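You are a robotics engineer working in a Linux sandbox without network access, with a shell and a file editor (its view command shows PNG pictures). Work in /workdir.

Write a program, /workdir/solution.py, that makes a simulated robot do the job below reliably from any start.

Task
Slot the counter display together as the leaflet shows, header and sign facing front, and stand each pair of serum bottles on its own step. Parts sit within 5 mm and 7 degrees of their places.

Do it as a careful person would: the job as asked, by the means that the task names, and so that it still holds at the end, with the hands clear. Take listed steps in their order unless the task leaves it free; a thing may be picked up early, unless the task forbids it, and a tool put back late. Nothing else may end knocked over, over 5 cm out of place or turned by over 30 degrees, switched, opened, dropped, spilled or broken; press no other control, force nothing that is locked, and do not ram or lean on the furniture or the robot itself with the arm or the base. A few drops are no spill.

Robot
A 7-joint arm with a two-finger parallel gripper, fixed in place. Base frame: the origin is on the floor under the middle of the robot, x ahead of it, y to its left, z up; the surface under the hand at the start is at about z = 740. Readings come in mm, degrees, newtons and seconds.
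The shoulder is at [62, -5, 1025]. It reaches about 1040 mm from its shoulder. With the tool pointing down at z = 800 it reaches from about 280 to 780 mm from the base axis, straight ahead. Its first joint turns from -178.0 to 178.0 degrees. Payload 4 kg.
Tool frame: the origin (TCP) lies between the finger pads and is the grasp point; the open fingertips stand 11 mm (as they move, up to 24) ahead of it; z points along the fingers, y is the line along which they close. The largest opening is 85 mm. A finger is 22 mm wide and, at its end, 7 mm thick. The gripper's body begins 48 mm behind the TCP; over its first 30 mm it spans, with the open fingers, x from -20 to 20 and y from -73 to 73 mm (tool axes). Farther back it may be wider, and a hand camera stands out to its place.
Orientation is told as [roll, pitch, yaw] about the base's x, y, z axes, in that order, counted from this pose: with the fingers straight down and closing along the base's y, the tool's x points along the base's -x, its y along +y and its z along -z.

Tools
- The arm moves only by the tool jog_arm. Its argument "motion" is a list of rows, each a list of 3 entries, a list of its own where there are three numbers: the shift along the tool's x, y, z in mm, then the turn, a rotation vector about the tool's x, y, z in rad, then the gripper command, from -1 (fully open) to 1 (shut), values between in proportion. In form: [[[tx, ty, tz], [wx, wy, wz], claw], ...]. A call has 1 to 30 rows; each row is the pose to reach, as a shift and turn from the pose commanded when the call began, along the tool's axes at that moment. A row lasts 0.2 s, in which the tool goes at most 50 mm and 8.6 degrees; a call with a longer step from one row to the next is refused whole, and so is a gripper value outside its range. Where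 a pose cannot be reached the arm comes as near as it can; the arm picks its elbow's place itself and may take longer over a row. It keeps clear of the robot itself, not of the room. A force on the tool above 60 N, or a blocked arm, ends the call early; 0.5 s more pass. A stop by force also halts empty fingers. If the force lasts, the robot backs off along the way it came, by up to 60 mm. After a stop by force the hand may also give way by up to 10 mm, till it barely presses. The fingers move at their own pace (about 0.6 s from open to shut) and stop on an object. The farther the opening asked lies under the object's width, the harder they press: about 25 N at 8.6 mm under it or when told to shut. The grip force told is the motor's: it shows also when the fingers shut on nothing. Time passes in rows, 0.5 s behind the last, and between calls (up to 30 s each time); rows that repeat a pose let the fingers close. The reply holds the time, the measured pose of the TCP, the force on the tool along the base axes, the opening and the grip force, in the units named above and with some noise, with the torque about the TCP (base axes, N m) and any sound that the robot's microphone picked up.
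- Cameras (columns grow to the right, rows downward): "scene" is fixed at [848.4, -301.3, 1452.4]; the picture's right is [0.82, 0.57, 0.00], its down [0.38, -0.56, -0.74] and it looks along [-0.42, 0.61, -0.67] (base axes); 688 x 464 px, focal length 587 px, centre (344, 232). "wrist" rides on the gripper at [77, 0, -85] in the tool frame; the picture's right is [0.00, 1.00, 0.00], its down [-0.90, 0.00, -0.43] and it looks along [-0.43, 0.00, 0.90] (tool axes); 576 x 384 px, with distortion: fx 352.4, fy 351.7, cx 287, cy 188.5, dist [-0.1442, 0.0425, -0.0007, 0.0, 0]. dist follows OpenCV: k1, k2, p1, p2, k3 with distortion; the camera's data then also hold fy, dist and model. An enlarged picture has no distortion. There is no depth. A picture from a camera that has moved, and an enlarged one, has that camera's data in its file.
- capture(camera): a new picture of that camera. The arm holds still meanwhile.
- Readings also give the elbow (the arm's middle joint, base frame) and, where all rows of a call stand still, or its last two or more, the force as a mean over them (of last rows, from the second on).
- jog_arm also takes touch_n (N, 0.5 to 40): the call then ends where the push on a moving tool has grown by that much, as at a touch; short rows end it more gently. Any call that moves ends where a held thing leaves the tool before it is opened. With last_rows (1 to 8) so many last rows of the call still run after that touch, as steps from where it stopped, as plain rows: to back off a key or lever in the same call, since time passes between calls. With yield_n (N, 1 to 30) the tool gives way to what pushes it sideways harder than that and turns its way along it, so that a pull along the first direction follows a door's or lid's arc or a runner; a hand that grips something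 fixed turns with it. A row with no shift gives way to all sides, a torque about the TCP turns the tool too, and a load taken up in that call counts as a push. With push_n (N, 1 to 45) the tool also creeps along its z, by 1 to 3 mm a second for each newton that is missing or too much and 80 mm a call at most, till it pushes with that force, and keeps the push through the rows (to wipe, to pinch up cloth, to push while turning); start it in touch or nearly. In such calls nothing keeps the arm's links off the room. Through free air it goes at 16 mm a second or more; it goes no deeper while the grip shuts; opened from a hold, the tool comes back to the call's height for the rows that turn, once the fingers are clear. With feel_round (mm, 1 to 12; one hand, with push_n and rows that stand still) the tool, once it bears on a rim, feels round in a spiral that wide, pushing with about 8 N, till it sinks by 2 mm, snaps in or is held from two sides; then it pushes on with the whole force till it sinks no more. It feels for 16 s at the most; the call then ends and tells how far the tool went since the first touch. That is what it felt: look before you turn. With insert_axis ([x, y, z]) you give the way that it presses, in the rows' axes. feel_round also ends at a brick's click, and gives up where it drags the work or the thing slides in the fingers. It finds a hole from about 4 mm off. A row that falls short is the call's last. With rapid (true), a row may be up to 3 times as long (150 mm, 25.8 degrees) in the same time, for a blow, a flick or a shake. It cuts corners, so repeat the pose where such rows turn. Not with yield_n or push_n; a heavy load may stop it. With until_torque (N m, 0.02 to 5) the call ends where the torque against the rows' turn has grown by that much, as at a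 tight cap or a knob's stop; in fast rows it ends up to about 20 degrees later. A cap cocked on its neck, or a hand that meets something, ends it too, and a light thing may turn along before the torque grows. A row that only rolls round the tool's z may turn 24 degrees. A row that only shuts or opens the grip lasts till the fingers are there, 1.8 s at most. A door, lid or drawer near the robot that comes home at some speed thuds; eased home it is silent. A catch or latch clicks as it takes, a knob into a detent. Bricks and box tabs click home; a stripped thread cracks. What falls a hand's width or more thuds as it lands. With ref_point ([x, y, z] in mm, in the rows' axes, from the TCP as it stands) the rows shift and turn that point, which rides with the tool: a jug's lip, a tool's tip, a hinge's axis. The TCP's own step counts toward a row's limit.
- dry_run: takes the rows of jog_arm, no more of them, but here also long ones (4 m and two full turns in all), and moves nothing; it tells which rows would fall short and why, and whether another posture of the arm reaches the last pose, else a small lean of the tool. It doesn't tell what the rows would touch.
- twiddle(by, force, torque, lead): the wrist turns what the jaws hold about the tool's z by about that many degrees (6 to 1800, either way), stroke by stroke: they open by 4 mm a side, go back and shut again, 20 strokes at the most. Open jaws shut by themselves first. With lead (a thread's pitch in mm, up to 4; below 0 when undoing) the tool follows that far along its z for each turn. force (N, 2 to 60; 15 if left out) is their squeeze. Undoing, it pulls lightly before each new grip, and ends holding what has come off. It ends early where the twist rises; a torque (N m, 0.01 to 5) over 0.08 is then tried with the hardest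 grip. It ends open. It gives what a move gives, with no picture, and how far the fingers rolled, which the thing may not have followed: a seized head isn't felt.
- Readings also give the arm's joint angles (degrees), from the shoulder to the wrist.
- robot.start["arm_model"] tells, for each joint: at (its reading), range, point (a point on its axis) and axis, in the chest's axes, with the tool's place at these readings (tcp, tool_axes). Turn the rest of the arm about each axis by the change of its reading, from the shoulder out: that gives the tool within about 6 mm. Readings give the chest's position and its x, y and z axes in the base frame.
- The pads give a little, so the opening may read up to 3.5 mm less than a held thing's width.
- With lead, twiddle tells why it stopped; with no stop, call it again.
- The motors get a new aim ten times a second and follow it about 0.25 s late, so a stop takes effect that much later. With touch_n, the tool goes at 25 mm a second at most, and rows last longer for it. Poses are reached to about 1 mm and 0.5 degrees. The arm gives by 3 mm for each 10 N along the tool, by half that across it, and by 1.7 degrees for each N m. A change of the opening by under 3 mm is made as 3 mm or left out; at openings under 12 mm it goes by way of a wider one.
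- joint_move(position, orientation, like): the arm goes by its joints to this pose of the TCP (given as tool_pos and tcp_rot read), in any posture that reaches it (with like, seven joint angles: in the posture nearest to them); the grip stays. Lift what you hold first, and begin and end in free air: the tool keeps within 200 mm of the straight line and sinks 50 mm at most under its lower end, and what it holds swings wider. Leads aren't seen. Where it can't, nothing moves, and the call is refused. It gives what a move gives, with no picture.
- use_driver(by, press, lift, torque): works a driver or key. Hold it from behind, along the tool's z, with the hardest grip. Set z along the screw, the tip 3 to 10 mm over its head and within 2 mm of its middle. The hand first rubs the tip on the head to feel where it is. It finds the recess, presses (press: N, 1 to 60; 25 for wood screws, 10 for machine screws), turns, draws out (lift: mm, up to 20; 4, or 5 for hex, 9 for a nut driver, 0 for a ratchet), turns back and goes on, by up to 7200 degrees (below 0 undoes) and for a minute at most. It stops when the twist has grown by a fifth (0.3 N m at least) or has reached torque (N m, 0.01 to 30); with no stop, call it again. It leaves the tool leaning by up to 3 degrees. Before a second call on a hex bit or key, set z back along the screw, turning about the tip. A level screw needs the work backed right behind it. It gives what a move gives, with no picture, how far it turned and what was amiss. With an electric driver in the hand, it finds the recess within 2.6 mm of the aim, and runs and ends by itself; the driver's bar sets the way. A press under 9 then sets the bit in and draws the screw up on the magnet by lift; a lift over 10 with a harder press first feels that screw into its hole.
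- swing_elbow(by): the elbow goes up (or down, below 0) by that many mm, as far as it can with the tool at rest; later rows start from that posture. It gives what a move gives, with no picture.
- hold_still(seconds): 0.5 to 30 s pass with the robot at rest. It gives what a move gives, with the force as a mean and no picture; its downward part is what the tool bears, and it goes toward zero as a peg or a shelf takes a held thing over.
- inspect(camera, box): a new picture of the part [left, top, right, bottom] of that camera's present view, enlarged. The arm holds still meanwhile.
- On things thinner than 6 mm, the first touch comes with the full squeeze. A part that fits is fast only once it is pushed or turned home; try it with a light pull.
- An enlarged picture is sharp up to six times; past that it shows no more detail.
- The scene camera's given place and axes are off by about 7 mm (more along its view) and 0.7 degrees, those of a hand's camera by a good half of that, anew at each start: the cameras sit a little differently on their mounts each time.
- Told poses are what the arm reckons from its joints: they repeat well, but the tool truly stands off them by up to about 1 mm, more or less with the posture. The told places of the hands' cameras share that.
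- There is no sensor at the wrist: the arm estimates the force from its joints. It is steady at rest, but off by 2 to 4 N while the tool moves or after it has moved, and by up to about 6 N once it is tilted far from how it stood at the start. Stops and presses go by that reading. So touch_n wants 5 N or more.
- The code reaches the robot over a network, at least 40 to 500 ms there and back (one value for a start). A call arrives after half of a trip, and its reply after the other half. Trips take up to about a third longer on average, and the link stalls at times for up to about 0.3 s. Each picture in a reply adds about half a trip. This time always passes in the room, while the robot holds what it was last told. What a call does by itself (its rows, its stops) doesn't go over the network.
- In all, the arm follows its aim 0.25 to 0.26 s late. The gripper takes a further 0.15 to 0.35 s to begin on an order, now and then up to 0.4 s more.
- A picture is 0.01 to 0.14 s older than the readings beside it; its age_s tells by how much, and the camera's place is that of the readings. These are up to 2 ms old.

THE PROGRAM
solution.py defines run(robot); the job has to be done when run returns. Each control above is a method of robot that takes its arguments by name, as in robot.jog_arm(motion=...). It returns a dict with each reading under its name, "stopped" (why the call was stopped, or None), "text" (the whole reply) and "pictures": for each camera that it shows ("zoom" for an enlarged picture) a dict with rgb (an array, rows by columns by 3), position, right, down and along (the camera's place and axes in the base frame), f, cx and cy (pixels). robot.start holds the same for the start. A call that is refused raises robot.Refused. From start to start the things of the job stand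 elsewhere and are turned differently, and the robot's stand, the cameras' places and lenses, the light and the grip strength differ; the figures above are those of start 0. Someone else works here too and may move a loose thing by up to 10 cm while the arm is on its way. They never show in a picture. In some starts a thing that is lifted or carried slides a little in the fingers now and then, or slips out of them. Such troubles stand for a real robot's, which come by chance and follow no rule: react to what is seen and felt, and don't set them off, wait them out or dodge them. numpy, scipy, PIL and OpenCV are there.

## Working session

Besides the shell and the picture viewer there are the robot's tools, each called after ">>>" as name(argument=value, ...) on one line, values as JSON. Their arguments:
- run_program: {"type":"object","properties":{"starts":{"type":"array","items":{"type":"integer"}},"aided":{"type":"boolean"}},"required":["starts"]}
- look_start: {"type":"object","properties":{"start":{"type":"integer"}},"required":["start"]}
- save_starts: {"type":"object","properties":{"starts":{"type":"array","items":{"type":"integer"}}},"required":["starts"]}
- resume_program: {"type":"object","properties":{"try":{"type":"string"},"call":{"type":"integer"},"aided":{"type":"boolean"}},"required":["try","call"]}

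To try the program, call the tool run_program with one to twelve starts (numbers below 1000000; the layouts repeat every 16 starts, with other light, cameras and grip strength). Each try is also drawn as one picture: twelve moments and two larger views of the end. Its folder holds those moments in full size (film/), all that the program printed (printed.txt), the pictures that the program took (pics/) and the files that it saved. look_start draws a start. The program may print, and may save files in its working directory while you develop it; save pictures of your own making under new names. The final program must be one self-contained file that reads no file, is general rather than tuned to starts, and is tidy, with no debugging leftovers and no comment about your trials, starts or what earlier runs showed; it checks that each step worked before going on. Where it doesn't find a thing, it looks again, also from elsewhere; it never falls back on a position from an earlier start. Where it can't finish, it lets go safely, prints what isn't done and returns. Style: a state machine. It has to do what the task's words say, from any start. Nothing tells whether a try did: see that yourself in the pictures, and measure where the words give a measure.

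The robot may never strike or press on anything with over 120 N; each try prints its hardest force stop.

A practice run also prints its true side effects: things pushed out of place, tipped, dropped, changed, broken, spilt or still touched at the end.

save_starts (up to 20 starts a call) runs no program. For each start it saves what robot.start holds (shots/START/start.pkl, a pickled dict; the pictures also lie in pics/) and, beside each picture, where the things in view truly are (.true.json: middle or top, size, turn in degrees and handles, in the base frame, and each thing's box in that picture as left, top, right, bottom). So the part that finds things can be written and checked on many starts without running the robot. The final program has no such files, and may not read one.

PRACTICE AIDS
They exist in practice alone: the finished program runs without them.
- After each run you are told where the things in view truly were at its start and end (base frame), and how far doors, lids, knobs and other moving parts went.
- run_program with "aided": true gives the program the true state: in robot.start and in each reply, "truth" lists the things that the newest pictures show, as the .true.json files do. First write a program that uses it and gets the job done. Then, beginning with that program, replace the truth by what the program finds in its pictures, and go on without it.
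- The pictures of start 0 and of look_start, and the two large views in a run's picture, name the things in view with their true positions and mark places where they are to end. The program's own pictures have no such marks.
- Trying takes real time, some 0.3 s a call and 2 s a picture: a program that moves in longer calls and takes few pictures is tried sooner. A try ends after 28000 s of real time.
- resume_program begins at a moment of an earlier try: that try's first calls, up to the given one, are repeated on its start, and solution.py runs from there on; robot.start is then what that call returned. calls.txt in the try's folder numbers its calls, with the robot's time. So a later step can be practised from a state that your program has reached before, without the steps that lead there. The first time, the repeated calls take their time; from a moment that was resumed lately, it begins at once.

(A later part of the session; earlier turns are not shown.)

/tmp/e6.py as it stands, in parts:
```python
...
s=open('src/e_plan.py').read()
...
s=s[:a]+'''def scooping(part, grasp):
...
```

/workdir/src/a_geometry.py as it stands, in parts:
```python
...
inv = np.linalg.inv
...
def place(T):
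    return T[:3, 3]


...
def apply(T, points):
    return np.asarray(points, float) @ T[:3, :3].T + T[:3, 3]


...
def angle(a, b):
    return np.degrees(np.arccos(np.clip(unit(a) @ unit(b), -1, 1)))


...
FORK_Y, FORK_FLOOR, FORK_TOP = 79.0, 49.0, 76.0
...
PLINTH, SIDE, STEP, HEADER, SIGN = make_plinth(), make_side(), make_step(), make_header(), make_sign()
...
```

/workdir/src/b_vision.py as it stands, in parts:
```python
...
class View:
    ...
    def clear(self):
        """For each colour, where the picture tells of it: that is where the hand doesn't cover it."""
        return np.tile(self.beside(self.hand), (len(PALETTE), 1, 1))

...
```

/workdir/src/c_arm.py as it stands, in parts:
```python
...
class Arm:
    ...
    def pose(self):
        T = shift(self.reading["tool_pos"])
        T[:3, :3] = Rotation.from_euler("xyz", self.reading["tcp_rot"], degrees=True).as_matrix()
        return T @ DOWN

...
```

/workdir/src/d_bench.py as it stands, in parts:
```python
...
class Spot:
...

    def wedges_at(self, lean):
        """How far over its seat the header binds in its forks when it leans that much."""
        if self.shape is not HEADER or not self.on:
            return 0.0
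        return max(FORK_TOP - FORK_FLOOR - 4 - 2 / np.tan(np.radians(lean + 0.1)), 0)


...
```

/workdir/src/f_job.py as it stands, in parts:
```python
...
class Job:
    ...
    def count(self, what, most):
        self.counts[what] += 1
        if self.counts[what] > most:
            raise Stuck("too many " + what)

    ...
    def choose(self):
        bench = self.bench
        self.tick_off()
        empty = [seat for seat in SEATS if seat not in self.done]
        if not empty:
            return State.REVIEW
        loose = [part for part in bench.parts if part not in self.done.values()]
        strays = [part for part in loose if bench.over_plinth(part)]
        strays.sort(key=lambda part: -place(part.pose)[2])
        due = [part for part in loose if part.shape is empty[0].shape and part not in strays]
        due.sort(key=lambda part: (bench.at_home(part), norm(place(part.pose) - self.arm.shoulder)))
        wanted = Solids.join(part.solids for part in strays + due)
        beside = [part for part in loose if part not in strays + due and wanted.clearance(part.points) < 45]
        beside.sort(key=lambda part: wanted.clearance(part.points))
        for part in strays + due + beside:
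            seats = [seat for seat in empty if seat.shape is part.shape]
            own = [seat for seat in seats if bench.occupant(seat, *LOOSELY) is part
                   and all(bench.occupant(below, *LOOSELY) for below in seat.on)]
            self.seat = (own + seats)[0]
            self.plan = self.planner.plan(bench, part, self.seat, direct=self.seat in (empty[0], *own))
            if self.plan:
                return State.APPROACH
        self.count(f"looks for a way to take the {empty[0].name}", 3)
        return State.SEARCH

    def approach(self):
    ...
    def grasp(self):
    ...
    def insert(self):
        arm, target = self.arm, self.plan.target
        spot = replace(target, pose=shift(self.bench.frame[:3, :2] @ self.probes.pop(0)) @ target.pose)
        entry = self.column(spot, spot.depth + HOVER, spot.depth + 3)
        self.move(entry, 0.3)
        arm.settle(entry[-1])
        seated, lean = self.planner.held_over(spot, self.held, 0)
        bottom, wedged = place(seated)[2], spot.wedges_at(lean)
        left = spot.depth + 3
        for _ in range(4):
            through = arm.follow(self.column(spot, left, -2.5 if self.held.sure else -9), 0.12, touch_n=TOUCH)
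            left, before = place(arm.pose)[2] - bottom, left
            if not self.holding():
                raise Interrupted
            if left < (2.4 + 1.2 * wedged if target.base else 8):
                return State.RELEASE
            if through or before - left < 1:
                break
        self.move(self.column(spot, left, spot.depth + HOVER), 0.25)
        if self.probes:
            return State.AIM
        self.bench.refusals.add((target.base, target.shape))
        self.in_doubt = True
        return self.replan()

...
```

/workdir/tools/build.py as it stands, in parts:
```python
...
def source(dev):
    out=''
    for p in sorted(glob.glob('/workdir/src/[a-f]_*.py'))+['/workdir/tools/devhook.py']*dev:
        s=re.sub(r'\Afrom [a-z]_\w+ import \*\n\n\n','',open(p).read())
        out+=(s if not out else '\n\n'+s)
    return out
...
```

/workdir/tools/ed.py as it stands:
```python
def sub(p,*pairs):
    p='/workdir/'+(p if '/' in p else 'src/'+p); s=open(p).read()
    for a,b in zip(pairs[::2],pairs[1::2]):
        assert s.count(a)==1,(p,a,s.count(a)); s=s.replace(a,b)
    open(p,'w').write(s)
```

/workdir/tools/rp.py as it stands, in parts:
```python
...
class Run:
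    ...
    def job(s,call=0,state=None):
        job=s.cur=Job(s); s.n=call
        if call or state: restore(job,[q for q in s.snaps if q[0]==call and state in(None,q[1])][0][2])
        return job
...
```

>>> run_program(starts=[600,601,602,603,604,605,606,607,608,609,610,615], aided=true)

```text
start 600: the program ran to its end; ended at 468 s after 356 calls; force stops 0; side effects: none; picture: runs/045_start600/film.png
truly, at the start (base frame, mm): display side middle [383.0, 468.0, 824.0], turned -45.0 degrees; display side middle [341.0, 511.0, 824.0], turned -45.0 degrees; display step middle [783.0, 288.0, 763.0], turned -45.0 degrees; serum bottle middle [499.0, 239.0, 782.0], turned -20.0 degrees; serum bottle middle [376.0, 362.0, 782.0], turned -95.0 degrees; display step middle [726.0, 231.0, 763.0], turned -45.0 degrees; serum bottle middle [581.0, 157.0, 782.0], turned 30.0 degrees; serum bottle middle [458.0, 280.0, 782.0], turned -45.0 degrees; display step middle [670.0, 175.0, 763.0], turned -45.0 degrees; serum bottle middle [417.0, 321.0, 782.0], turned -70.0 degrees; serum bottle middle [540.0, 198.0, 782.0], turned 5.0 degrees; display header middle [433.0, 645.0, 800.0], turned -45.0 degrees; display sign middle [277.0, 581.0, 769.0], turned -45.0 degrees; display work board middle [528.0, 387.0, 750.0], turned -45.0 degrees; display plinth middle [557.0, 416.0, 761.0], turned -45.0 degrees
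truly, at the end (base frame, mm): display side middle [614.0, 372.0, 830.0], turned -45.0 degrees; display side middle [515.0, 471.0, 830.0], turned -45.0 degrees; display step middle [596.0, 453.0, 867.0], turned -45.0 degrees; serum bottle middle [545.0, 357.0, 850.0], turned -22.0 degrees; serum bottle middle [498.0, 401.0, 850.0], turned -93.0 degrees; display step middle [559.0, 416.0, 837.0], turned -45.0 degrees; serum bottle middle [581.0, 393.0, 880.0], turned 49.0 degrees; serum bottle middle [536.0, 438.0, 880.0], turned -40.0 degrees; display step middle [521.0, 379.0, 807.0], turned -45.0 degrees; serum bottle middle [573.0, 475.0, 910.0], turned -74.0 degrees; serum bottle middle [618.0, 431.0, 910.0], turned 33.0 degrees; display header middle [621.0, 479.0, 912.0], turned -45.0 degrees; display sign middle [488.0, 346.0, 781.0], turned -45.0 degrees; display work board middle [528.0, 387.0, 750.0], turned -45.0 degrees; display plinth middle [557.0, 415.0, 761.0], turned -45.0 degrees
The display stands complete.

start 601: the program ran to its end; ended at 551 s after 401 calls; force stops 0; side effects: none; picture: runs/045_start601/film.png
truly, at the start (base frame, mm): display side middle [348.0, 503.0, 824.0], turned -45.0 degrees; display side middle [305.0, 546.0, 824.0], turned -45.0 degrees; display step middle [747.0, 323.0, 763.0], turned -45.0 degrees; serum bottle middle [464.0, 274.0, 782.0], turned -20.0 degrees; serum bottle middle [341.0, 397.0, 782.0], turned -95.0 degrees; display step middle [691.0, 267.0, 763.0], turned -45.0 degrees; serum bottle middle [546.0, 192.0, 782.0], turned 30.0 degrees; serum bottle middle [423.0, 315.0, 782.0], turned -45.0 degrees; display step middle [634.0, 210.0, 763.0], turned -45.0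 degrees; serum bottle middle [397.0, 351.0, 782.0], turned -71.0 degrees; serum bottle middle [505.0, 233.0, 782.0], turned 5.0 degrees; display header middle [397.0, 680.0, 800.0], turned -45.0 degrees; display sign middle [242.0, 617.0, 769.0], turned -45.0 degrees; display work board middle [493.0, 422.0, 750.0], turned -45.0 degrees; display plinth middle [522.0, 451.0, 761.0], turned -45.0 degrees
truly, at the end (base frame, mm): display side middle [580.0, 409.0, 830.0], turned -45.0 degrees; display side middle [481.0, 509.0, 830.0], turned -45.0 degrees; display step middle [562.0, 491.0, 867.0], turned -45.0 degrees; serum bottle middle [509.0, 394.0, 850.0], turned -11.0 degrees; serum bottle middle [464.0, 440.0, 850.0], turned -102.0 degrees; display step middle [525.0, 454.0, 837.0], turned -45.0 degrees; serum bottle middle [548.0, 431.0, 880.0], turned 61.0 degrees; serum bottle middle [501.0, 476.0, 880.0], turned -36.0 degrees; display step middle [487.0, 417.0, 807.0], turned -45.0 degrees; serum bottle middle [541.0, 514.0, 910.0], turned -124.0 degrees; serum bottle middle [585.0, 468.0, 910.0], turned 16.0 degrees; display header middle [587.0, 516.0, 912.0], turned -45.0 degrees; display sign middle [454.0, 383.0, 781.0], turned -46.0 degrees; display work board middle [493.0, 422.0, 750.0], turned -45.0 degrees; display plinth middle [524.0, 452.0, 761.0], turned -45.0 degrees
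The display stands complete.

start 602: the program ran to its end; ended at 693 s after 415 calls; force stops 0; side effects: none; picture: runs/045_start602/film.png
truly, at the start (base frame, mm): display side middle [454.0, 468.0, 824.0], turned -45.0 degrees; display side middle [412.0, 511.0, 824.0], turned -45.0 degrees; display step middle [853.0, 288.0, 763.0], turned -45.0 degrees; serum bottle middle [570.0, 239.0, 782.0], turned -20.0 degrees; serum bottle middle [436.0, 355.0, 782.0], turned 142.0 degrees; display step middle [797.0, 231.0, 763.0], turned -45.0 degrees; serum bottle middle [652.0, 157.0, 782.0], turned 30.0 degrees; serum bottle middle [529.0, 280.0, 782.0], turned -45.0 degrees; display step middle [740.0, 175.0, 763.0], turned -45.0 degrees; serum bottle middle [488.0, 321.0, 782.0], turned -70.0 degrees; serum bottle middle [611.0, 198.0, 782.0], turned 5.0 degrees; display header middle [503.0, 645.0, 800.0], turned -45.0 degrees; display sign middle [348.0, 581.0, 769.0], turned -45.0 degrees; display work board middle [599.0, 387.0, 750.0], turned -45.0 degrees; display plinth middle [628.0, 416.0, 761.0], turned -45.0 degrees
truly, at the end (base frame, mm): display side middle [684.0, 372.0, 830.0], turned -45.0 degrees; display side middle [585.0, 471.0, 830.0], turned -45.0 degrees; display step middle [666.0, 454.0, 867.0], turned -45.0 degrees; serum bottle middle [613.0, 356.0, 850.0], turned -17.0 degrees; serum bottle middle [568.0, 402.0, 850.0], turned 146.0 degrees; display step middle [628.0, 417.0, 837.0], turned -45.0 degrees; serum bottle middle [651.0, 394.0, 880.0], turned 43.0 degrees; serum bottle middle [606.0, 439.0, 880.0], turned -36.0 degrees; display step middle [591.0, 379.0, 807.0], turned -45.0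 degrees; serum bottle middle [643.0, 477.0, 910.0], turned -57.0 degrees; serum bottle middle [689.0, 432.0, 910.0], turned -5.0 degrees; display header middle [692.0, 478.0, 912.0], turned -45.0 degrees; display sign middle [559.0, 346.0, 781.0], turned -45.0 degrees; display work board middle [598.0, 383.0, 750.0], turned -45.0 degrees; display plinth middle [628.0, 415.0, 761.0], turned -45.0 degrees
The display stands complete.

start 603: the program ran to its end; ended at 569 s after 390 calls; force stops 0; side effects: none; picture: runs/045_start603/film.png
truly, at the start (base frame, mm): display side middle [313.0, 468.0, 824.0], turned -45.0 degrees; display side middle [270.0, 511.0, 824.0], turned -45.0 degrees; display step middle [712.0, 288.0, 763.0], turned -45.0 degrees; serum bottle middle [429.0, 239.0, 782.0], turned -20.0 degrees; serum bottle middle [280.0, 369.0, 782.0], turned 105.0 degrees; display step middle [655.0, 231.0, 763.0], turned -45.0 degrees; serum bottle middle [511.0, 157.0, 782.0], turned 30.0 degrees; serum bottle middle [385.0, 287.0, 782.0], turned 91.0 degrees; display step middle [599.0, 175.0, 763.0], turned -45.0 degrees; serum bottle middle [346.0, 321.0, 782.0], turned -70.0 degrees; serum bottle middle [470.0, 198.0, 782.0], turned 5.0 degrees; display header middle [362.0, 645.0, 800.0], turned -45.0 degrees; display sign middle [206.0, 581.0, 769.0], turned -45.0 degrees; display work board middle [458.0, 387.0, 750.0], turned -45.0 degrees; display plinth middle [486.0, 416.0, 761.0], turned -45.0 degrees
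truly, at the end (base frame, mm): display side middle [543.0, 377.0, 830.0], turned -45.0 degrees; display side middle [444.0, 476.0, 830.0], turned -45.0 degrees; display step middle [525.0, 459.0, 867.0], turned -45.0 degrees; serum bottle middle [473.0, 361.0, 850.0], turned -4.0 degrees; serum bottle middle [428.0, 407.0, 850.0], turned 90.0 degrees; display step middle [488.0, 422.0, 837.0], turned -45.0 degrees; serum bottle middle [510.0, 399.0, 880.0], turned 51.0 degrees; serum bottle middle [465.0, 445.0, 880.0], turned 91.0 degrees; display step middle [450.0, 384.0, 807.0], turned -45.0 degrees; serum bottle middle [502.0, 482.0, 910.0], turned -29.0 degrees; serum bottle middle [548.0, 437.0, 910.0], turned 24.0 degrees; display header middle [551.0, 483.0, 912.0], turned -45.0 degrees; display sign middle [419.0, 350.0, 781.0], turned -45.0 degrees; display work board middle [458.0, 387.0, 750.0], turned -45.0 degrees; display plinth middle [487.0, 419.0, 761.0], turned -45.0 degrees
The display stands complete.

start 604: the program ran to its end; ended at 523 s after 351 calls; force stops 0; side effects: none; picture: runs/045_start604/film.png
truly, at the start (base frame, mm): display side middle [419.0, 433.0, 824.0], turned -45.0 degrees; display side middle [376.0, 475.0, 824.0], turned -45.0 degrees; display step middle [818.0, 252.0, 763.0], turned -45.0 degrees; serum bottle middle [549.0, 211.0, 782.0], turned 156.0 degrees; serum bottle middle [419.0, 337.0, 782.0], turned -121.0 degrees; display step middle [762.0, 196.0, 763.0], turned -45.0 degrees; serum bottle middle [640.0, 124.0, 782.0], turned -106.0 degrees; serum bottle middle [494.0, 245.0, 782.0], turned -45.0 degrees; display step middle [705.0, 139.0, 763.0], turned -45.0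 degrees; serum bottle middle [453.0, 286.0, 782.0], turned -70.0 degrees; serum bottle middle [576.0, 163.0, 782.0], turned 5.0 degrees; display header middle [468.0, 610.0, 800.0], turned -45.0 degrees; display sign middle [313.0, 546.0, 769.0], turned -45.0 degrees
truly, at the end (base frame, mm): display side middle [650.0, 338.0, 830.0], turned -45.0 degrees; display side middle [551.0, 437.0, 830.0], turned -45.0 degrees; display step middle [632.0, 419.0, 867.0], turned -45.0 degrees; serum bottle middle [580.0, 321.0, 850.0], turned 167.0 degrees; serum bottle middle [534.0, 367.0, 850.0], turned -121.0 degrees; display step middle [595.0, 381.0, 837.0], turned -45.0 degrees; serum bottle middle [618.0, 359.0, 880.0], turned -90.0 degrees; serum bottle middle [572.0, 404.0, 880.0], turned -35.0 degrees; display step middle [557.0, 344.0, 807.0], turned -45.0 degrees; serum bottle middle [609.0, 441.0, 910.0], turned -60.0 degrees; serum bottle middle [655.0, 396.0, 910.0], turned 8.0 degrees; display header middle [657.0, 444.0, 912.0], turned -45.0 degrees; display sign middle [525.0, 311.0, 781.0], turned -45.0 degrees; display work board middle [564.0, 352.0, 750.0], turned -45.0 degrees; display plinth middle [593.0, 380.0, 761.0], turned -45.0 degrees
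The display stands complete.

start 605: the program ran to its end; ended at 518 s after 355 calls; force stops 0; side effects: none; picture: runs/045_start605/film.png
truly, at the start (base frame, mm): display side middle [206.0, 503.0, 824.0], turned -45.0 degrees; display side middle [164.0, 546.0, 824.0], turned -45.0 degrees; display step middle [606.0, 323.0, 763.0], turned -45.0 degrees; serum bottle middle [341.0, 281.0, 782.0], turned 108.0 degrees; serum bottle middle [199.0, 397.0, 782.0], turned -95.0 degrees; display step middle [549.0, 267.0, 763.0], turned -45.0 degrees; serum bottle middle [404.0, 192.0, 782.0], turned 30.0 degrees; serum bottle middle [282.0, 330.0, 782.0], turned -7.0 degrees; display step middle [493.0, 210.0, 763.0], turned -45.0 degrees; serum bottle middle [248.0, 375.0, 782.0], turned 91.0 degrees; serum bottle middle [363.0, 233.0, 782.0], turned 5.0 degrees; display header middle [256.0, 680.0, 800.0], turned -45.0 degrees; display sign middle [100.0, 617.0, 769.0], turned -45.0 degrees; display plinth middle [380.0, 451.0, 761.0], turned -45.0 degrees; display work board middle [351.0, 422.0, 750.0], turned -45.0 degrees
truly, at the end (base frame, mm): display side middle [440.0, 409.0, 830.0], turned -45.0 degrees; display side middle [340.0, 508.0, 830.0], turned -45.0 degrees; display step middle [422.0, 491.0, 867.0], turned 135.0 degrees; serum bottle middle [324.0, 438.0, 850.0], turned 123.0 degrees; serum bottle middle [369.0, 394.0, 850.0], turned -125.0 degrees; display step middle [384.0, 453.0, 837.0], turned 136.0 degrees; serum bottle middle [361.0, 474.0, 880.0], turned 59.0 degrees; serum bottle middle [407.0, 430.0, 880.0], turned -21.0 degrees; display step middle [347.0, 415.0, 807.0], turned 136.0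 degrees; serum bottle middle [445.0, 469.0, 910.0], turned 81.0 degrees; serum bottle middle [399.0, 514.0, 910.0], turned 18.0 degrees; display header middle [446.0, 516.0, 912.0], turned -45.0 degrees; display sign middle [314.0, 382.0, 781.0], turned -45.0 degrees; display work board middle [351.0, 422.0, 750.0], turned -45.0 degrees; display plinth middle [383.0, 452.0, 761.0], turned -45.0 degrees
The display stands complete.

start 606: the program ran to its end; ended at 687 s after 367 calls; force stops 0; side effects: none; picture: runs/045_start606/film.png
truly, at the start (base frame, mm): display side middle [277.0, 574.0, 824.0], turned -45.0 degrees; display side middle [235.0, 617.0, 824.0], turned -45.0 degrees; display step middle [677.0, 394.0, 763.0], turned -45.0 degrees; serum bottle middle [393.0, 345.0, 782.0], turned -20.0 degrees; serum bottle middle [257.0, 493.0, 782.0], turned 98.0 degrees; display step middle [620.0, 337.0, 763.0], turned -45.0 degrees; serum bottle middle [475.0, 263.0, 782.0], turned 30.0 degrees; serum bottle middle [352.0, 386.0, 782.0], turned -45.0 degrees; display step middle [564.0, 281.0, 763.0], turned -45.0 degrees; serum bottle middle [311.0, 427.0, 782.0], turned -70.0 degrees; serum bottle middle [438.0, 291.0, 782.0], turned 114.0 degrees; display header middle [327.0, 751.0, 800.0], turned -45.0 degrees; display sign middle [171.0, 687.0, 769.0], turned -45.0 degrees; display work board middle [422.0, 493.0, 750.0], turned -45.0 degrees; display plinth middle [451.0, 522.0, 761.0], turned -45.0 degrees
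truly, at the end (base frame, mm): display side middle [509.0, 480.0, 830.0], turned -45.0 degrees; display side middle [409.0, 579.0, 830.0], turned -45.0 degrees; display step middle [491.0, 561.0, 867.0], turned 135.0 degrees; serum bottle middle [393.0, 508.0, 850.0], turned -12.0 degrees; serum bottle middle [439.0, 462.0, 850.0], turned 70.0 degrees; display step middle [453.0, 523.0, 837.0], turned 135.0 degrees; serum bottle middle [476.0, 502.0, 880.0], turned 36.0 degrees; serum bottle middle [430.0, 546.0, 880.0], turned -43.0 degrees; display step middle [416.0, 486.0, 807.0], turned 135.0 degrees; serum bottle middle [513.0, 539.0, 910.0], turned -86.0 degrees; serum bottle middle [467.0, 584.0, 910.0], turned 164.0 degrees; display header middle [516.0, 586.0, 912.0], turned -45.0 degrees; display sign middle [384.0, 453.0, 781.0], turned -45.0 degrees; display work board middle [422.0, 493.0, 750.0], turned -45.0 degrees; display plinth middle [452.0, 522.0, 761.0], turned -45.0 degrees
The display stands complete.

start 607: the program ran to its end; ended at 470 s after 350 calls; force stops 0; side effects: none; picture: runs/045_start607/film.png
truly, at the start (base frame, mm): display side middle [383.0, 397.0, 824.0], turned -45.0 degrees; display side middle [341.0, 440.0, 824.0], turned -45.0 degrees; display step middle [783.0, 217.0, 763.0], turned -45.0 degrees; serum bottle middle [502.0, 184.0, 782.0], turned -126.0 degrees; serum bottle middle [376.0, 291.0, 782.0], turned -95.0 degrees; display step middle [726.0, 161.0, 763.0], turned -45.0 degrees; serum bottle middle [598.0, 97.0, 782.0], turned -76.0 degrees; serum bottle middle [458.0, 209.0, 782.0], turned -45.0 degrees; display step middle [670.0, 104.0, 763.0], turned -45.0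 degrees; serum bottle middle [417.0, 250.0, 782.0], turned -70.0 degrees; serum bottle middle [540.0, 127.0, 782.0], turned 5.0 degrees; display header middle [433.0, 574.0, 800.0], turned -45.0 degrees; display sign middle [277.0, 511.0, 769.0], turned -45.0 degrees; display work board middle [528.0, 316.0, 750.0], turned -45.0 degrees; display plinth middle [557.0, 345.0, 761.0], turned -45.0 degrees
truly, at the end (base frame, mm): display side middle [614.0, 302.0, 830.0], turned -45.0 degrees; display side middle [515.0, 401.0, 830.0], turned -45.0 degrees; display step middle [596.0, 384.0, 867.0], turned -45.0 degrees; serum bottle middle [544.0, 285.0, 850.0], turned -119.0 degrees; serum bottle middle [499.0, 331.0, 850.0], turned -110.0 degrees; display step middle [558.0, 346.0, 837.0], turned -45.0 degrees; serum bottle middle [581.0, 322.0, 880.0], turned -60.0 degrees; serum bottle middle [536.0, 368.0, 880.0], turned -17.0 degrees; display step middle [521.0, 308.0, 807.0], turned -45.0 degrees; serum bottle middle [573.0, 407.0, 910.0], turned -56.0 degrees; serum bottle middle [620.0, 361.0, 910.0], turned 30.0 degrees; display header middle [621.0, 408.0, 912.0], turned -45.0 degrees; display sign middle [489.0, 275.0, 781.0], turned -46.0 degrees; display plinth middle [558.0, 345.0, 761.0], turned -45.0 degrees; display work board middle [528.0, 316.0, 750.0], turned -45.0 degrees
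The display stands complete.

start 608: the program ran to its end; ended at 901 s after 511 calls; force stops 0; side effects: none; picture: runs/045_start608/film.png
truly, at the start (base frame, mm): display side middle [313.0, 397.0, 824.0], turned -45.0 degrees; display side middle [270.0, 440.0, 824.0], turned -45.0 degrees; display step middle [712.0, 217.0, 763.0], turned -45.0 degrees; serum bottle middle [429.0, 168.0, 782.0], turned -20.0 degrees; serum bottle middle [313.0, 301.0, 782.0], turned -23.0 degrees; display step middle [655.0, 161.0, 763.0], turned -45.0 degrees; serum bottle middle [511.0, 86.0, 782.0], turned 30.0 degrees; serum bottle middle [400.0, 219.0, 782.0], turned -45.0 degrees; display step middle [599.0, 104.0, 763.0], turned -45.0 degrees; serum bottle middle [346.0, 250.0, 782.0], turned -70.0 degrees; serum bottle middle [470.0, 127.0, 782.0], turned 5.0 degrees; display header middle [362.0, 574.0, 800.0], turned -45.0 degrees; display sign middle [206.0, 511.0, 769.0], turned -45.0 degrees; display work board middle [457.0, 316.0, 750.0], turned -45.0 degrees; display plinth middle [486.0, 345.0, 761.0], turned -45.0 degrees
truly, at the end (base frame, mm): display side middle [541.0, 306.0, 830.0], turned -45.0 degrees; display side middle [443.0, 406.0, 830.0], turned -45.0 degrees; display step middle [524.0, 388.0, 867.0], turned -45.0 degrees; serum bottle middle [470.0, 291.0, 850.0], turned -17.0 degrees; serum bottle middle [425.0, 337.0, 850.0], turned -36.0 degrees; display step middle [486.0, 350.0, 837.0], turned -46.0 degrees; serum bottle middle [509.0, 327.0, 880.0], turned 51.0 degrees; serum bottle middle [463.0, 373.0, 880.0], turned -30.0 degrees; display step middle [448.0, 314.0, 807.0], turned -46.0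 degrees; serum bottle middle [502.0, 411.0, 910.0], turned -65.0 degrees; serum bottle middle [547.0, 365.0, 910.0], turned 30.0 degrees; display header middle [549.0, 412.0, 912.0], turned -45.0 degrees; display sign middle [268.0, 439.0, 788.0], turned 50.0 degrees; display work board middle [457.0, 315.0, 750.0], turned -45.0 degrees; display plinth middle [485.0, 349.0, 761.0], turned -45.0 degrees
Stopped: too many looks for a way to take the sign
Not done: sign

start 609: the program ran to its end; ended at 512 s after 351 calls; force stops 0; side effects: none; picture: runs/045_start609/film.png
truly, at the start (base frame, mm): display side middle [383.0, 397.0, 824.0], turned -45.0 degrees; display side middle [341.0, 440.0, 824.0], turned -45.0 degrees; display step middle [783.0, 217.0, 763.0], turned -45.0 degrees; serum bottle middle [499.0, 185.0, 782.0], turned -29.0 degrees; serum bottle middle [367.0, 291.0, 782.0], turned 71.0 degrees; display step middle [726.0, 161.0, 763.0], turned -45.0 degrees; serum bottle middle [581.0, 86.0, 782.0], turned 30.0 degrees; serum bottle middle [458.0, 209.0, 782.0], turned -45.0 degrees; display step middle [670.0, 104.0, 763.0], turned -45.0 degrees; serum bottle middle [417.0, 250.0, 782.0], turned -70.0 degrees; serum bottle middle [540.0, 127.0, 782.0], turned 5.0 degrees; display header middle [433.0, 574.0, 800.0], turned -45.0 degrees; display sign middle [277.0, 511.0, 769.0], turned -45.0 degrees; display work board middle [528.0, 316.0, 750.0], turned -45.0 degrees; display plinth middle [557.0, 345.0, 761.0], turned -45.0 degrees
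truly, at the end (base frame, mm): display side middle [614.0, 303.0, 830.0], turned -45.0 degrees; display side middle [515.0, 403.0, 830.0], turned -45.0 degrees; display step middle [596.0, 385.0, 867.0], turned -46.0 degrees; serum bottle middle [543.0, 287.0, 850.0], turned -17.0 degrees; serum bottle middle [498.0, 333.0, 850.0], turned 63.0 degrees; display step middle [558.0, 348.0, 837.0], turned -46.0 degrees; serum bottle middle [581.0, 325.0, 880.0], turned 45.0 degrees; serum bottle middle [536.0, 371.0, 880.0], turned -16.0 degrees; display step middle [521.0, 311.0, 807.0], turned -46.0 degrees; serum bottle middle [573.0, 408.0, 910.0], turned -64.0 degrees; serum bottle middle [618.0, 361.0, 910.0], turned 30.0 degrees; display header middle [622.0, 409.0, 912.0], turned -45.0 degrees; display sign middle [489.0, 277.0, 781.0], turned -45.0 degrees; display work board middle [528.0, 316.0, 750.0], turned -45.0 degrees; display plinth middle [558.0, 346.0, 761.0], turned -45.0 degrees
The display stands complete.

start 610: the program ran to its end; ended at 477 s after 351 calls; force stops 0; side effects: none; picture: runs/045_start610/film.png
truly, at the start (base frame, mm): display side middle [313.0, 397.0, 824.0], turned -45.0 degrees; display side middle [270.0, 440.0, 824.0], turned -45.0 degrees; display step middle [712.0, 217.0, 763.0], turned -45.0 degrees; serum bottle middle [429.0, 168.0, 782.0], turned -20.0 degrees; serum bottle middle [293.0, 315.0, 782.0], turned 21.0 degrees; display step middle [655.0, 161.0, 763.0], turned -45.0 degrees; serum bottle middle [511.0, 86.0, 782.0], turned 30.0 degrees; serum bottle middle [387.0, 209.0, 782.0], turned -45.0 degrees; display step middle [599.0, 104.0, 763.0], turned -45.0 degrees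; serum bottle middle [346.0, 250.0, 782.0], turned -70.0 degrees; serum bottle middle [485.0, 136.0, 782.0], turned -149.0 degrees; display header middle [362.0, 574.0, 800.0], turned -45.0 degrees; display sign middle [206.0, 511.0, 769.0], turned -45.0 degrees; display work board middle [458.0, 316.0, 750.0], turned -45.0 degrees; display plinth middle [486.0, 345.0, 761.0], turned -45.0 degrees
truly, at the end (base frame, mm): display side middle [543.0, 304.0, 830.0], turned -45.0 degrees; display side middle [445.0, 404.0, 830.0], turned -45.0 degrees; display step middle [526.0, 386.0, 867.0], turned -45.0 degrees; serum bottle middle [473.0, 288.0, 850.0], turned -23.0 degrees; serum bottle middle [429.0, 334.0, 850.0], turned 13.0 degrees; display step middle [488.0, 349.0, 837.0], turned -45.0 degrees; serum bottle middle [511.0, 327.0, 880.0], turned 42.0 degrees; serum bottle middle [465.0, 372.0, 880.0], turned -31.0 degrees; display step middle [451.0, 311.0, 807.0], turned -45.0 degrees; serum bottle middle [503.0, 408.0, 910.0], turned -62.0 degrees; serum bottle middle [547.0, 363.0, 910.0], turned -126.0 degrees; display header middle [551.0, 409.0, 912.0], turned -45.0 degrees; display sign middle [418.0, 277.0, 781.0], turned -45.0 degrees; display work board middle [458.0, 316.0, 750.0], turned -45.0 degrees; display plinth middle [488.0, 347.0, 761.0], turned -45.0 degrees
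The display stands complete.

start 615: the program ran to its end; ended at 568 s after 389 calls; force stops 0; side effects: none; picture: runs/045_start615/film.png
truly, at the start (base frame, mm): display side middle [313.0, 468.0, 824.0], turned -45.0 degrees; display side middle [270.0, 511.0, 824.0], turned -45.0 degrees; display step middle [739.0, 286.0, 763.0], turned -32.0 degrees; serum bottle middle [429.0, 239.0, 782.0], turned -20.0 degrees; serum bottle middle [284.0, 385.0, 782.0], turned 146.0 degrees; display step middle [655.0, 231.0, 763.0], turned -45.0 degrees; serum bottle middle [511.0, 157.0, 782.0], turned 30.0 degrees; serum bottle middle [387.0, 280.0, 782.0], turned -45.0 degrees; display step middle [599.0, 175.0, 763.0], turned -45.0 degrees; serum bottle middle [346.0, 321.0, 782.0], turned -70.0 degrees; serum bottle middle [470.0, 198.0, 782.0], turned 5.0 degrees; display header middle [362.0, 645.0, 800.0], turned -45.0 degrees; display sign middle [206.0, 581.0, 769.0], turned -45.0 degrees; display work board middle [458.0, 387.0, 750.0], turned -45.0 degrees; display plinth middle [486.0, 416.0, 761.0], turned -45.0 degrees
truly, at the end (base frame, mm): display side middle [544.0, 375.0, 830.0], turned -45.0 degrees; display side middle [444.0, 473.0, 830.0], turned -45.0 degrees; display step middle [525.0, 456.0, 867.0], turned -44.0 degrees; serum bottle middle [429.0, 405.0, 850.0], turned -7.0 degrees; serum bottle middle [473.0, 358.0, 850.0], turned 136.0 degrees; display step middle [488.0, 419.0, 837.0], turned -44.0 degrees; serum bottle middle [511.0, 396.0, 880.0], turned 60.0 degrees; serum bottle middle [465.0, 441.0, 880.0], turned -40.0 degrees; display step middle [451.0, 381.0, 807.0], turned -44.0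 degrees; serum bottle middle [503.0, 478.0, 910.0], turned -78.0 degrees; serum bottle middle [548.0, 434.0, 910.0], turned 17.0 degrees; display header middle [550.0, 480.0, 912.0], turned -44.0 degrees; display sign middle [419.0, 348.0, 781.0], turned -45.0 degrees; display work board middle [458.0, 387.0, 750.0], turned -45.0 degrees; display plinth middle [488.0, 417.0, 761.0], turned -45.0 degrees
The display stands complete.
```

```bash
cd /workdir && PYTHONPATH=tools:$PYTHONPATH python tools/lg.py 045 10 | cut -c1-170
```

```text
== 045_start600 layout 8 467s The display stands complete.
   top step     134 193s aim>carry slip(-0.4 1.0 2.7 -5.2 0.0 -0.3) fit 814/0.83 err(-1.0 -3.4 -0.6) tilt 4/4 | base fit 2146/0.95 err(0.1 -1.9 -1.8) tilt 0/0
   END worst mm bottle 2.9, deg side 0
== 045_start601 layout 9 551s The display stands complete.
   top step        ! 134 stopped in row 4: the held thing left the tool; the commanded pose is  [] F [1.3, -0.2, 1.9] w 0.0
   top step     133 199s carry>EXC 
   top step     134 202s recover>search 
   top step     136 212s search>choose missing []  err(-1.0 -0.4 0.6) tilt 0/0 cpu17
   left yellow     ! 259 stopped in row 4: the held thing left the tool; the commanded pose is  [] F [0.9, 1.9, 0.1] w 0.0
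   left yellow  258 376s carry>EXC 
   left yellow  259 379s recover>search 
   left yellow  261 392s search>choose missing []  err(-0.5 -0.1 0.6) tilt 0/0
   left yellow  284 418s aim>insert slip(0.8 -1.1 3.6 -0.1 1.7 0.0) fit 544/0.90 err(-1.0 1.0 -0.1) tilt 2/1 | base fit 3592/0.85 err(-0.9 1.1 1.3) tilt 0/0
   END worst mm bottle 2.4, deg sign 1
== 045_start602 layout 10 692s The display stands complete.
   middle step  109 203s aim>insert slip(-0.2 0.1 3.2 -3.7 0.1 -0.6) fit 812/0.93 err(1.6 -1.2 -1.3) tilt 4/4 | base fit 2109/0.96 err(0.9 -0.5 -1.7) tilt 0/0
   top step     120 221s choose>approach top step cost 12.2 to '' lean 14.0 0.0 tilt 10 10 w44 at(249.6 -90.8 15.3)t0
   top step     134 246s aim>carry slip(-1.6 -0.3 7.4 -7.6 0.3 -0.1) fit 869/0.99 err(1.3 -1.4 -0.8) tilt 8/8 | base fit 78/0.92 err(1.6 -0.3 -1.7) tilt 0/0
   header       172 305s choose>approach header cost 10.5 to '' lean 7.75 0.0 tilt 10 10 w6 at(-160.1 -85.7 52.5)t0
   header       184 331s lift>EXC 
   header       185 334s recover>carry 
   header       190 354s insert>aim stops [9.9, 9.9] left 35.0 F(0.1 -0.7 -0.4) probes 7
   END worst mm bottle 1.7, deg side 0
== 045_start603 layout 11 569s The display stands complete.
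   header       160 264s aim>insert slip(0.8 -0.1 7.3 -0.2 0.0 0.0) fit 1473/0.94 err(-1.1 0.1 -1.6) tilt 3/3 | base fit 3076/0.97 err(-1.5 0.4 -0.8) tilt 0/0
   sign         337 506s insert>aim stops [12.7, 11.3, 8.6, 6.0] left 36.2 F(-2.1 0.8 -0.2) probes 7
   sign         346 506s aim>carry slip(3.5 0.1 -0.5 0.3 -10.0 -0.0) fit 306/0.94 err(-1.2 0.1 -0.5) tilt 9/10 | base fit 2155/0.92 err(-1.4 0.1 -0.7) tilt 0/0
   sign         349 513s aim>insert slip(-2.2 -1.3 3.6 1.0 0.7 0.3) fit 313/0.92 err(-1.3 -0.0 -1.5) tilt 1/1 | base fit 988/0.83 err(-1.2 -0.0 -0.8) tilt 0/0
   END worst mm bottle 2.9, deg side 0
== 045_start604 layout 12 522s The display stands complete.
   header       159 265s aim>insert slip(-1.7 0.1 4.0 -0.0 -0.2 0.1) fit 1117/0.81 err(-0.9 1.0 -2.3) tilt 11/11 | base fit 3499/0.96 err(-1.7 0.7 -1.7) tilt 0/0
   END worst mm bottle 2.2, deg side 0
== 045_start605 layout 13 517s The display stands complete.
   END worst mm bottle 2.2, deg step 1
== 045_start606 layout 14 685s The display stands complete.
   middle step  96 207s approach>search  fit 1018/0.02 err(8.3 -78.1 -0.1) tilt 0/0
   middle step  100 223s search>choose missing []  err(-0.0 -1.1 -0.6) tilt 0/0 cpu22
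   END worst mm bottle 2.3, deg side 0
== 045_start607 layout 15 469s The display stands complete.
   END worst mm bottle 1.5, deg sign 1
== 045_start608 layout 0 899s Stopped: too many looks for a way to take the sign
Not done: sign
   left side    69 125s verify>choose misfit(4.6 -0.4 0.7) 4.2 fit 1350/0.94 err(0.4 -0.9 0.2) tilt 4/4
   sign            ! 360 stopped in row 9: the held thing left the tool; the commanded pose is  ['heard: thud'] F [-2.3, -0.6, -0.4] w 0.0
   sign         359 534s carry>EXC 
   sign         360 538s recover>search 
   sign         362 554s search>choose missing [] sign(-236.9 -85.8 31.8)t162 err(0.1 -0.7 -0.1) tilt 0/0 cpu13
   sign         371 554s choose>approach sign cost 15.0 to '' lean 0.0 0.0 tilt 42 30 w4 at(-314.2 -80.9 40.0)t90 cpu47
   sign         388 622s insert>aim stops [2.9, 3.0] left 34.5 F(0.0 -0.9 -1.2) probes 7
   sign         397 631s insert>aim stops [11.1, 11.2] left 35.0 F(-1.7 -0.5 -1.8) probes 6
   sign         406 641s insert>aim stops [3.1, 3.0] left 35.7 F(2.0 -2.2 -2.2) probes 5
   sign         415 650s insert>aim stops [10.8, 10.9] left 34.9 F(-1.5 -1.6 -0.5) probes 4
   END worst mm sign 217.3, deg sign 95
== 045_start609 layout 1 511s The display stands complete.
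   END worst mm step 2.0, deg step 1
== 045_start610 layout 2 477s The display stands complete.
   front step   84 139s aim>insert slip(-0.9 -0.5 4.0 0.2 -0.3 0.1) fit 843/0.97 err(-0.9 0.3 -0.7) tilt 0/0 | base fit 1496/0.98 err(-1.1 -0.1 -1.0) tilt 0/0
   END worst mm bottle 2.1, deg side 0
== 045_start615 layout 7 567s The display stands complete.
   sign         336 503s insert>aim stops [8.8, 5.8, 6.1] left 35.7 F(0.0 -1.6 -1.0) probes 7
   sign         344 503s aim>carry slip(4.4 -0.3 -0.1 0.1 -10.5 0.2) fit 319/0.99 err(-0.7 0.9 -2.0) tilt 10/10 | base fit 1946/0.92 err(-1.4 0.9 -2.5) tilt 0/0
   END worst mm bottle 2.4, deg step 1
```

```bash
cd /workdir && sed -n '/sign cost/,$p' runs/045_start608/log.txt | cut -c1-175 | head -70
```

```text
346 511s choose>approach sign cost 5.2 to 'sign' lean 0.0 0.0 tilt 1 0 w4
346 520s approach>grasp  fit 461/0.96 err(0.8 -0.4 -0.4) tilt 0/0
350 530s grasp>lift w 3.8 look 159/1.00/1.00
   ! 360 stopped in row 9: the held thing left the tool; the commanded pose is  ['heard: thud'] F [-2.3, -0.6, -0.4] w 0.0
359 534s carry>EXC 
360 538s recover>search 
362 554s search>choose missing [] sign(-236.9 -85.8 31.8)t162 err(0.1 -0.7 -0.1) tilt 0/0 cpu13
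371 554s choose>approach sign cost 15.0 to '' lean 0.0 0.0 tilt 42 30 w4 at(-314.2 -80.9 40.0)t90 cpu47
371 596s approach>grasp  fit 347/1.00 err(0.8 -0.5 -0.8) tilt 163/17
376 606s grasp>lift w 3.8 look 159/1.00/1.00
386 612s aim>insert slip(0.7 -0.8 -1.4 -0.4 0.6 -0.2) fit 423/0.83 err(-0.5 -0.3 1.3) tilt 90/90 | base fit 337/0.80 err(-0.2 -1.4 -0.6) tilt 0/0
388 622s insert>aim stops [2.9, 3.0] left 34.5 F(0.0 -0.9 -1.2) probes 7
395 622s aim>insert slip(-0.7 0.0 1.4 -0.1 -0.1 -0.1) fit 421/0.83 err(0.4 -0.4 0.4) tilt 90/91 | base fit 331/0.85 err(0.9 -1.3 -0.6) tilt 0/0
397 631s insert>aim stops [11.1, 11.2] left 35.0 F(-1.7 -0.5 -1.8) probes 6
404 631s aim>insert slip(-0.1 0.2 0.7 -0.0 0.4 -0.0) fit 413/0.85 err(1.2 -1.1 0.1) tilt 90/91 | base fit 316/0.91 err(0.4 -1.6 -0.6) tilt 0/0
406 641s insert>aim stops [3.1, 3.0] left 35.7 F(2.0 -2.2 -2.2) probes 5
413 641s aim>insert slip(0.0 -0.5 0.4 -0.0 0.1 -0.0) fit 439/0.80 err(0.9 -0.6 0.5) tilt 90/91 | base fit 345/0.87 err(0.7 -1.0 -0.6) tilt 0/0
415 650s insert>aim stops [10.8, 10.9] left 34.9 F(-1.5 -1.6 -0.5) probes 4
422 650s aim>insert slip(-0.2 0.3 -0.4 -0.1 -0.0 -0.1) fit 410/0.84 err(1.3 -0.6 0.2) tilt 90/91 | base fit 342/0.85 err(-0.4 -1.7 -0.5) tilt 0/0
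424 660s insert>aim stops [11.6, 11.6] left 35.3 F(-0.6 -0.5 -4.7) probes 3
431 660s aim>insert slip(-0.3 -0.3 0.7 0.1 0.2 0.1) fit 436/0.79 err(1.2 -0.6 0.1) tilt 90/91 | base fit 318/0.86 err(0.3 -1.6 -0.5) tilt 0/0
433 669s insert>aim stops [11.3, 11.2] left 35.4 F(0.0 -0.1 -3.0) probes 2
440 669s aim>insert slip(0.2 0.4 -0.3 0.0 -0.1 0.1) fit 419/0.85 err(1.6 -1.0 -0.2) tilt 90/91 | base fit 362/0.72 err(0.6 -1.6 -0.6) tilt 0/0
442 679s insert>aim stops [11.1, 11.2] left 35.1 F(-1.3 -1.6 -2.9) probes 1
449 679s aim>insert slip(-0.3 -0.1 0.3 0.0 -0.0 -0.0) fit 406/0.86 err(1.2 -0.9 -0.5) tilt 90/91 | base fit 367/0.71 err(-0.1 -1.9 -0.5) tilt 0/0
451 688s insert>carry stops [7.4, 7.4] left 31.3 F(0.5 0.4 -2.3) probes 8 cpu41
459 722s aim>insert slip(1.5 1.7 -0.6 0.2 -0.8 -0.1) fit 301/0.86 err(1.0 -0.5 -0.8) tilt 89/90 | base fit 208/0.98 err(0.9 -0.7 -0.8) tilt 0/0
461 729s insert>release stops [] left 1.2 F(0.8 -1.1 4.9) probes 7
468 734s verify>search misfit(-1.0 -0.6 0.0) 0.3 fit 324/0.94 err(0.7 -0.6 -0.6) tilt 90/90
470 741s search>EXC missing [] sign(-220.8 -87.5 39.4)t90 err(0.9 -0.8 -0.7) tilt 0/0
471 748s recover>search 
475 761s search>choose missing [] sign(-220.4 -87.7 40.2)t90 err(0.8 -0.5 0.6) tilt 0/0
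484 761s choose>search  cpu41
484 807s search>choose missing [] sign(-220.6 -87.9 40.1)t90 err(0.6 -0.5 -0.3) tilt 0/0
493 807s choose>search  cpu41
493 853s search>choose missing [] sign(-220.7 -87.6 40.0)t90 err(0.9 -0.4 0.0) tilt 0/0
502 853s choose>search  cpu41
502 899s search>choose missing [] sign(-221.0 -87.8 40.1)t90 err(0.7 -0.6 0.2) tilt 0/0
511 899s choose>EXC  cpu42
```

View /workdir/runs/045_start608/film.png

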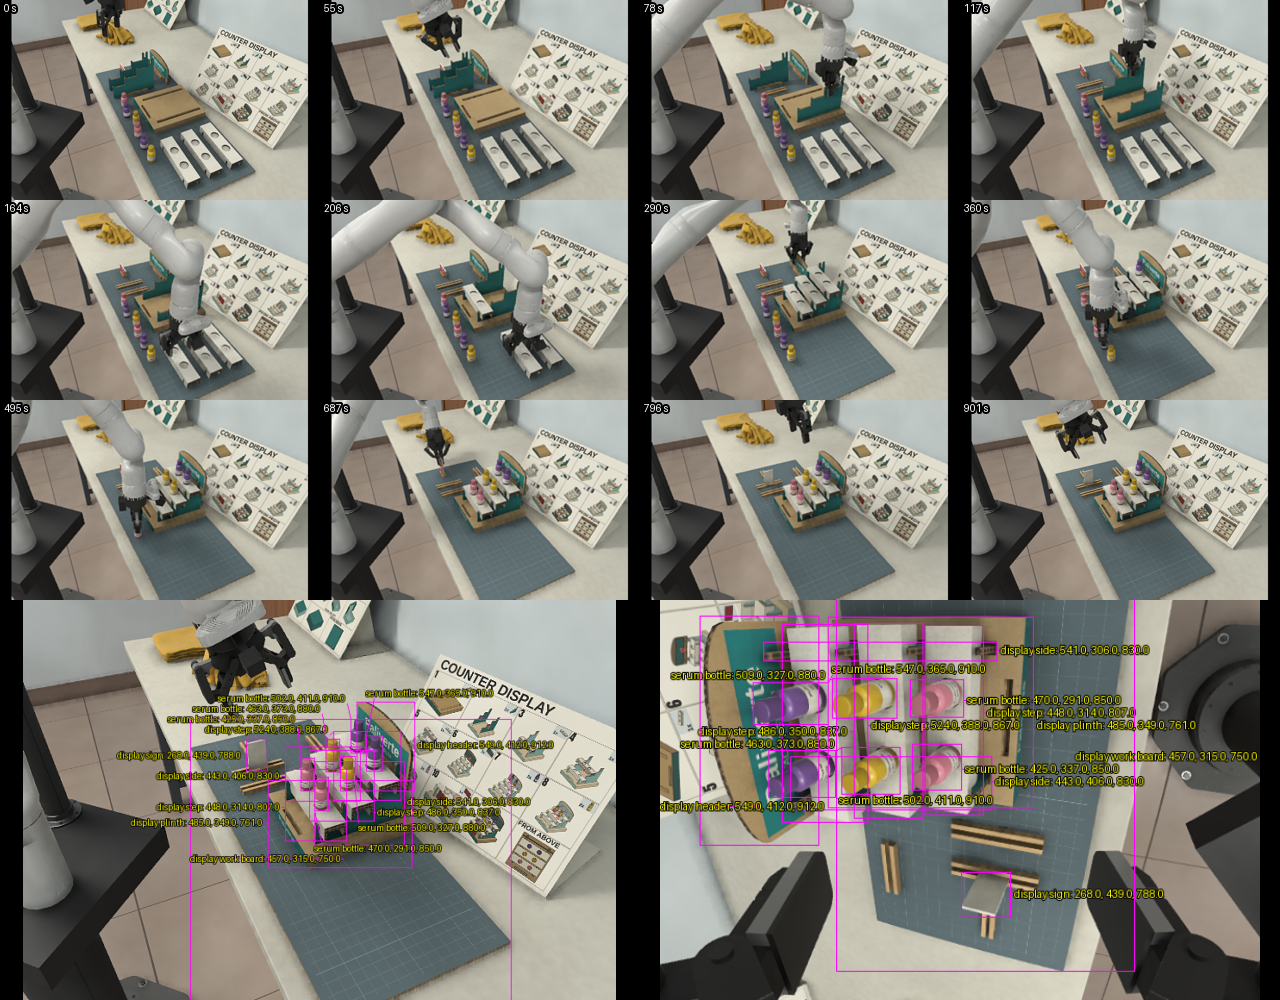

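```bash
cd /workdir && grep -n "wedge" src/*.py tools/devhook.py; cat > /tmp/e3.py <<'E'
from ed import sub
sub('src/d_bench.py','''    def wedges_at(self, lean):
        """How far over its seat the header binds in its forks when it leans that much."""
        if self.shape is not HEADER or not self.on:
            return 0.0
        return max(FORK_TOP - FORK_FLOOR - 4 - 2 / np.tan(np.radians(lean + 0.1)), 0)
''','''    def leeway(self, lean):
        """How far over this spot a part may come to a stop and be let go; a leaning header binds in its forks."""
        if not self.name:
            return 6.0 if self.base else 8.0
        binds = FORK_TOP - FORK_FLOOR - 4 - 2 / np.tan(np.radians(lean + 0.1))
        return 2.4 + 1.2 * max(binds, 0) * (self.shape is HEADER)
''')
sub('src/f_job.py','''        bottom, wedged = place(seated)[2], spot.wedges_at(lean)
''','',
'''place(arm.pose)[2] - bottom, left''','''place(arm.pose)[2] - place(seated)[2], left''',
'''if left < (2.4 + 1.2 * wedged if target.base else 8):''','''if left < spot.leeway(lean):''',
'''        self.count(f"looks for a way to take the {empty[0].name}", 3)
''','''        self.count(f"looks for a way to take the {empty[0].name}", 3)
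        bench.refusals.clear()
''')
E
PYTHONPATH=tools:$PYTHONPATH python /tmp/e3.py; cat > /tmp/s18.py <<'E'
from rp import *
r=Run('045_start608')
j=r.job(484,'choose'); print(j.bench.refusals and [(apply(inv(j.bench.frame),place(b.pose)),s.name) for b,s in j.bench.refusals])
j.bench.refusals.clear(); t=time.time(); print(j.choose(),time.time()-t); p=j.plan
if p: print(p.cost,apply(inv(j.bench.frame),place(p.target.pose)),angle(p.target.pose[:3,2],Z),angle((p.source.pose@p.grasp.pose)[:3,2],-Z),angle((p.target.pose@p.grasp.pose)[:3,2],-Z))
for n in (388,397,406,415):
    for k in range(n+1,n+6):
        c=r.rec[k]
        if c[2] and c[0]=='jog_arm': print(k,c[2]['tool_pos'],c[2]['ft_force'],str(c[2]['stopped'])[:20],[ (t['centre'],t['tilt']) for t in c[2].get('truth',[]) if 'sign' in t['name']])
E
PYTHONPATH=tools:$PYTHONPATH python /tmp/s18.py 2>&1 | tail -30
```

```text
src/d_bench.py:35:    def wedges_at(self, lean):
src/f_job.py:375:        bottom, wedged = place(seated)[2], spot.wedges_at(lean)
src/f_job.py:382:            if left < (2.4 + 1.2 * wedged if target.base else 8):
[(array([-311.51,  -82.9 ,    2.38]), 'sign')]
State.APPROACH 46.73217749595642
13.551156683110326 [-311.52  -82.9    36.38] 89.99578160793125 0.17529524850917913 0.004247420836341747
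389 [194.9, 519.4, 820.0] [1.1, 0.9, -0.2] None [([207.0, 508.0, 801.0], 91)]
390 [195.6, 519.9, 820.3] [0.7, 0.7, -0.2] None [([208.0, 508.0, 801.0], 91)]
391 [195.6, 519.9, 820.3] [0.7, 0.6, -0.2] None [([208.0, 508.0, 801.0], 91)]
392 [195.6, 519.9, 820.3] [0.7, 0.7, -0.2] None [([208.0, 508.0, 801.0], 91)]
393 [196.5, 519.1, 807.1] [0.5, -1.4, -0.4] stopped in row 4: th [([209.0, 507.0, 788.0], 91)]
398 [194.8, 519.2, 820.5] [-0.1, -1.0, -1.6] None [([207.0, 507.0, 802.0], 90)]
399 [194.7, 519.1, 819.7] [0.0, -1.2, -2.0] None [([207.0, 507.0, 801.0], 91)]
400 [194.6, 519.0, 820.0] [0.2, -1.1, -2.0] None [([207.0, 507.0, 801.0], 91)]
401 [194.6, 519.0, 820.1] [0.0, -1.0, -2.0] None [([206.0, 507.0, 801.0], 90)]
402 [194.5, 518.9, 815.1] [-0.1, -2.2, -1.9] stopped in row 4: th [([206.0, 507.0, 796.0], 91)]
407 [196.4, 519.4, 819.9] [0.3, -1.3, -1.0] None [([208.0, 507.0, 801.0], 91)]
408 [196.3, 519.5, 819.8] [0.7, -1.2, -1.7] None [([208.0, 507.0, 801.0], 91)]
409 [195.3, 519.1, 820.0] [0.5, -1.5, -1.4] None [([207.0, 507.0, 801.0], 91)]
410 [196.7, 518.5, 820.1] [0.6, -1.6, -0.6] None [([209.0, 506.0, 801.0], 91)]
411 [195.4, 519.3, 807.1] [1.6, -0.7, 0.1] stopped in row 4: th [([208.0, 507.0, 788.0], 91)]
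416 [192.5, 519.2, 819.3] [0.4, -1.2, -2.3] None [([204.0, 507.0, 801.0], 91)]
417 [192.9, 519.2, 820.7] [-1.2, -0.8, -1.4] None [([205.0, 507.0, 802.0], 91)]
418 [192.9, 519.2, 819.6] [-0.5, -0.7, -1.8] None [([205.0, 507.0, 801.0], 91)]
419 [192.8, 519.4, 819.7] [0.0, -1.0, -1.3] None [([205.0, 507.0, 801.0], 91)]
420 [193.2, 519.2, 814.9] [-1.0, 0.0, 0.0] stopped in row 4: th [([205.0, 507.0, 796.0], 91)]
```

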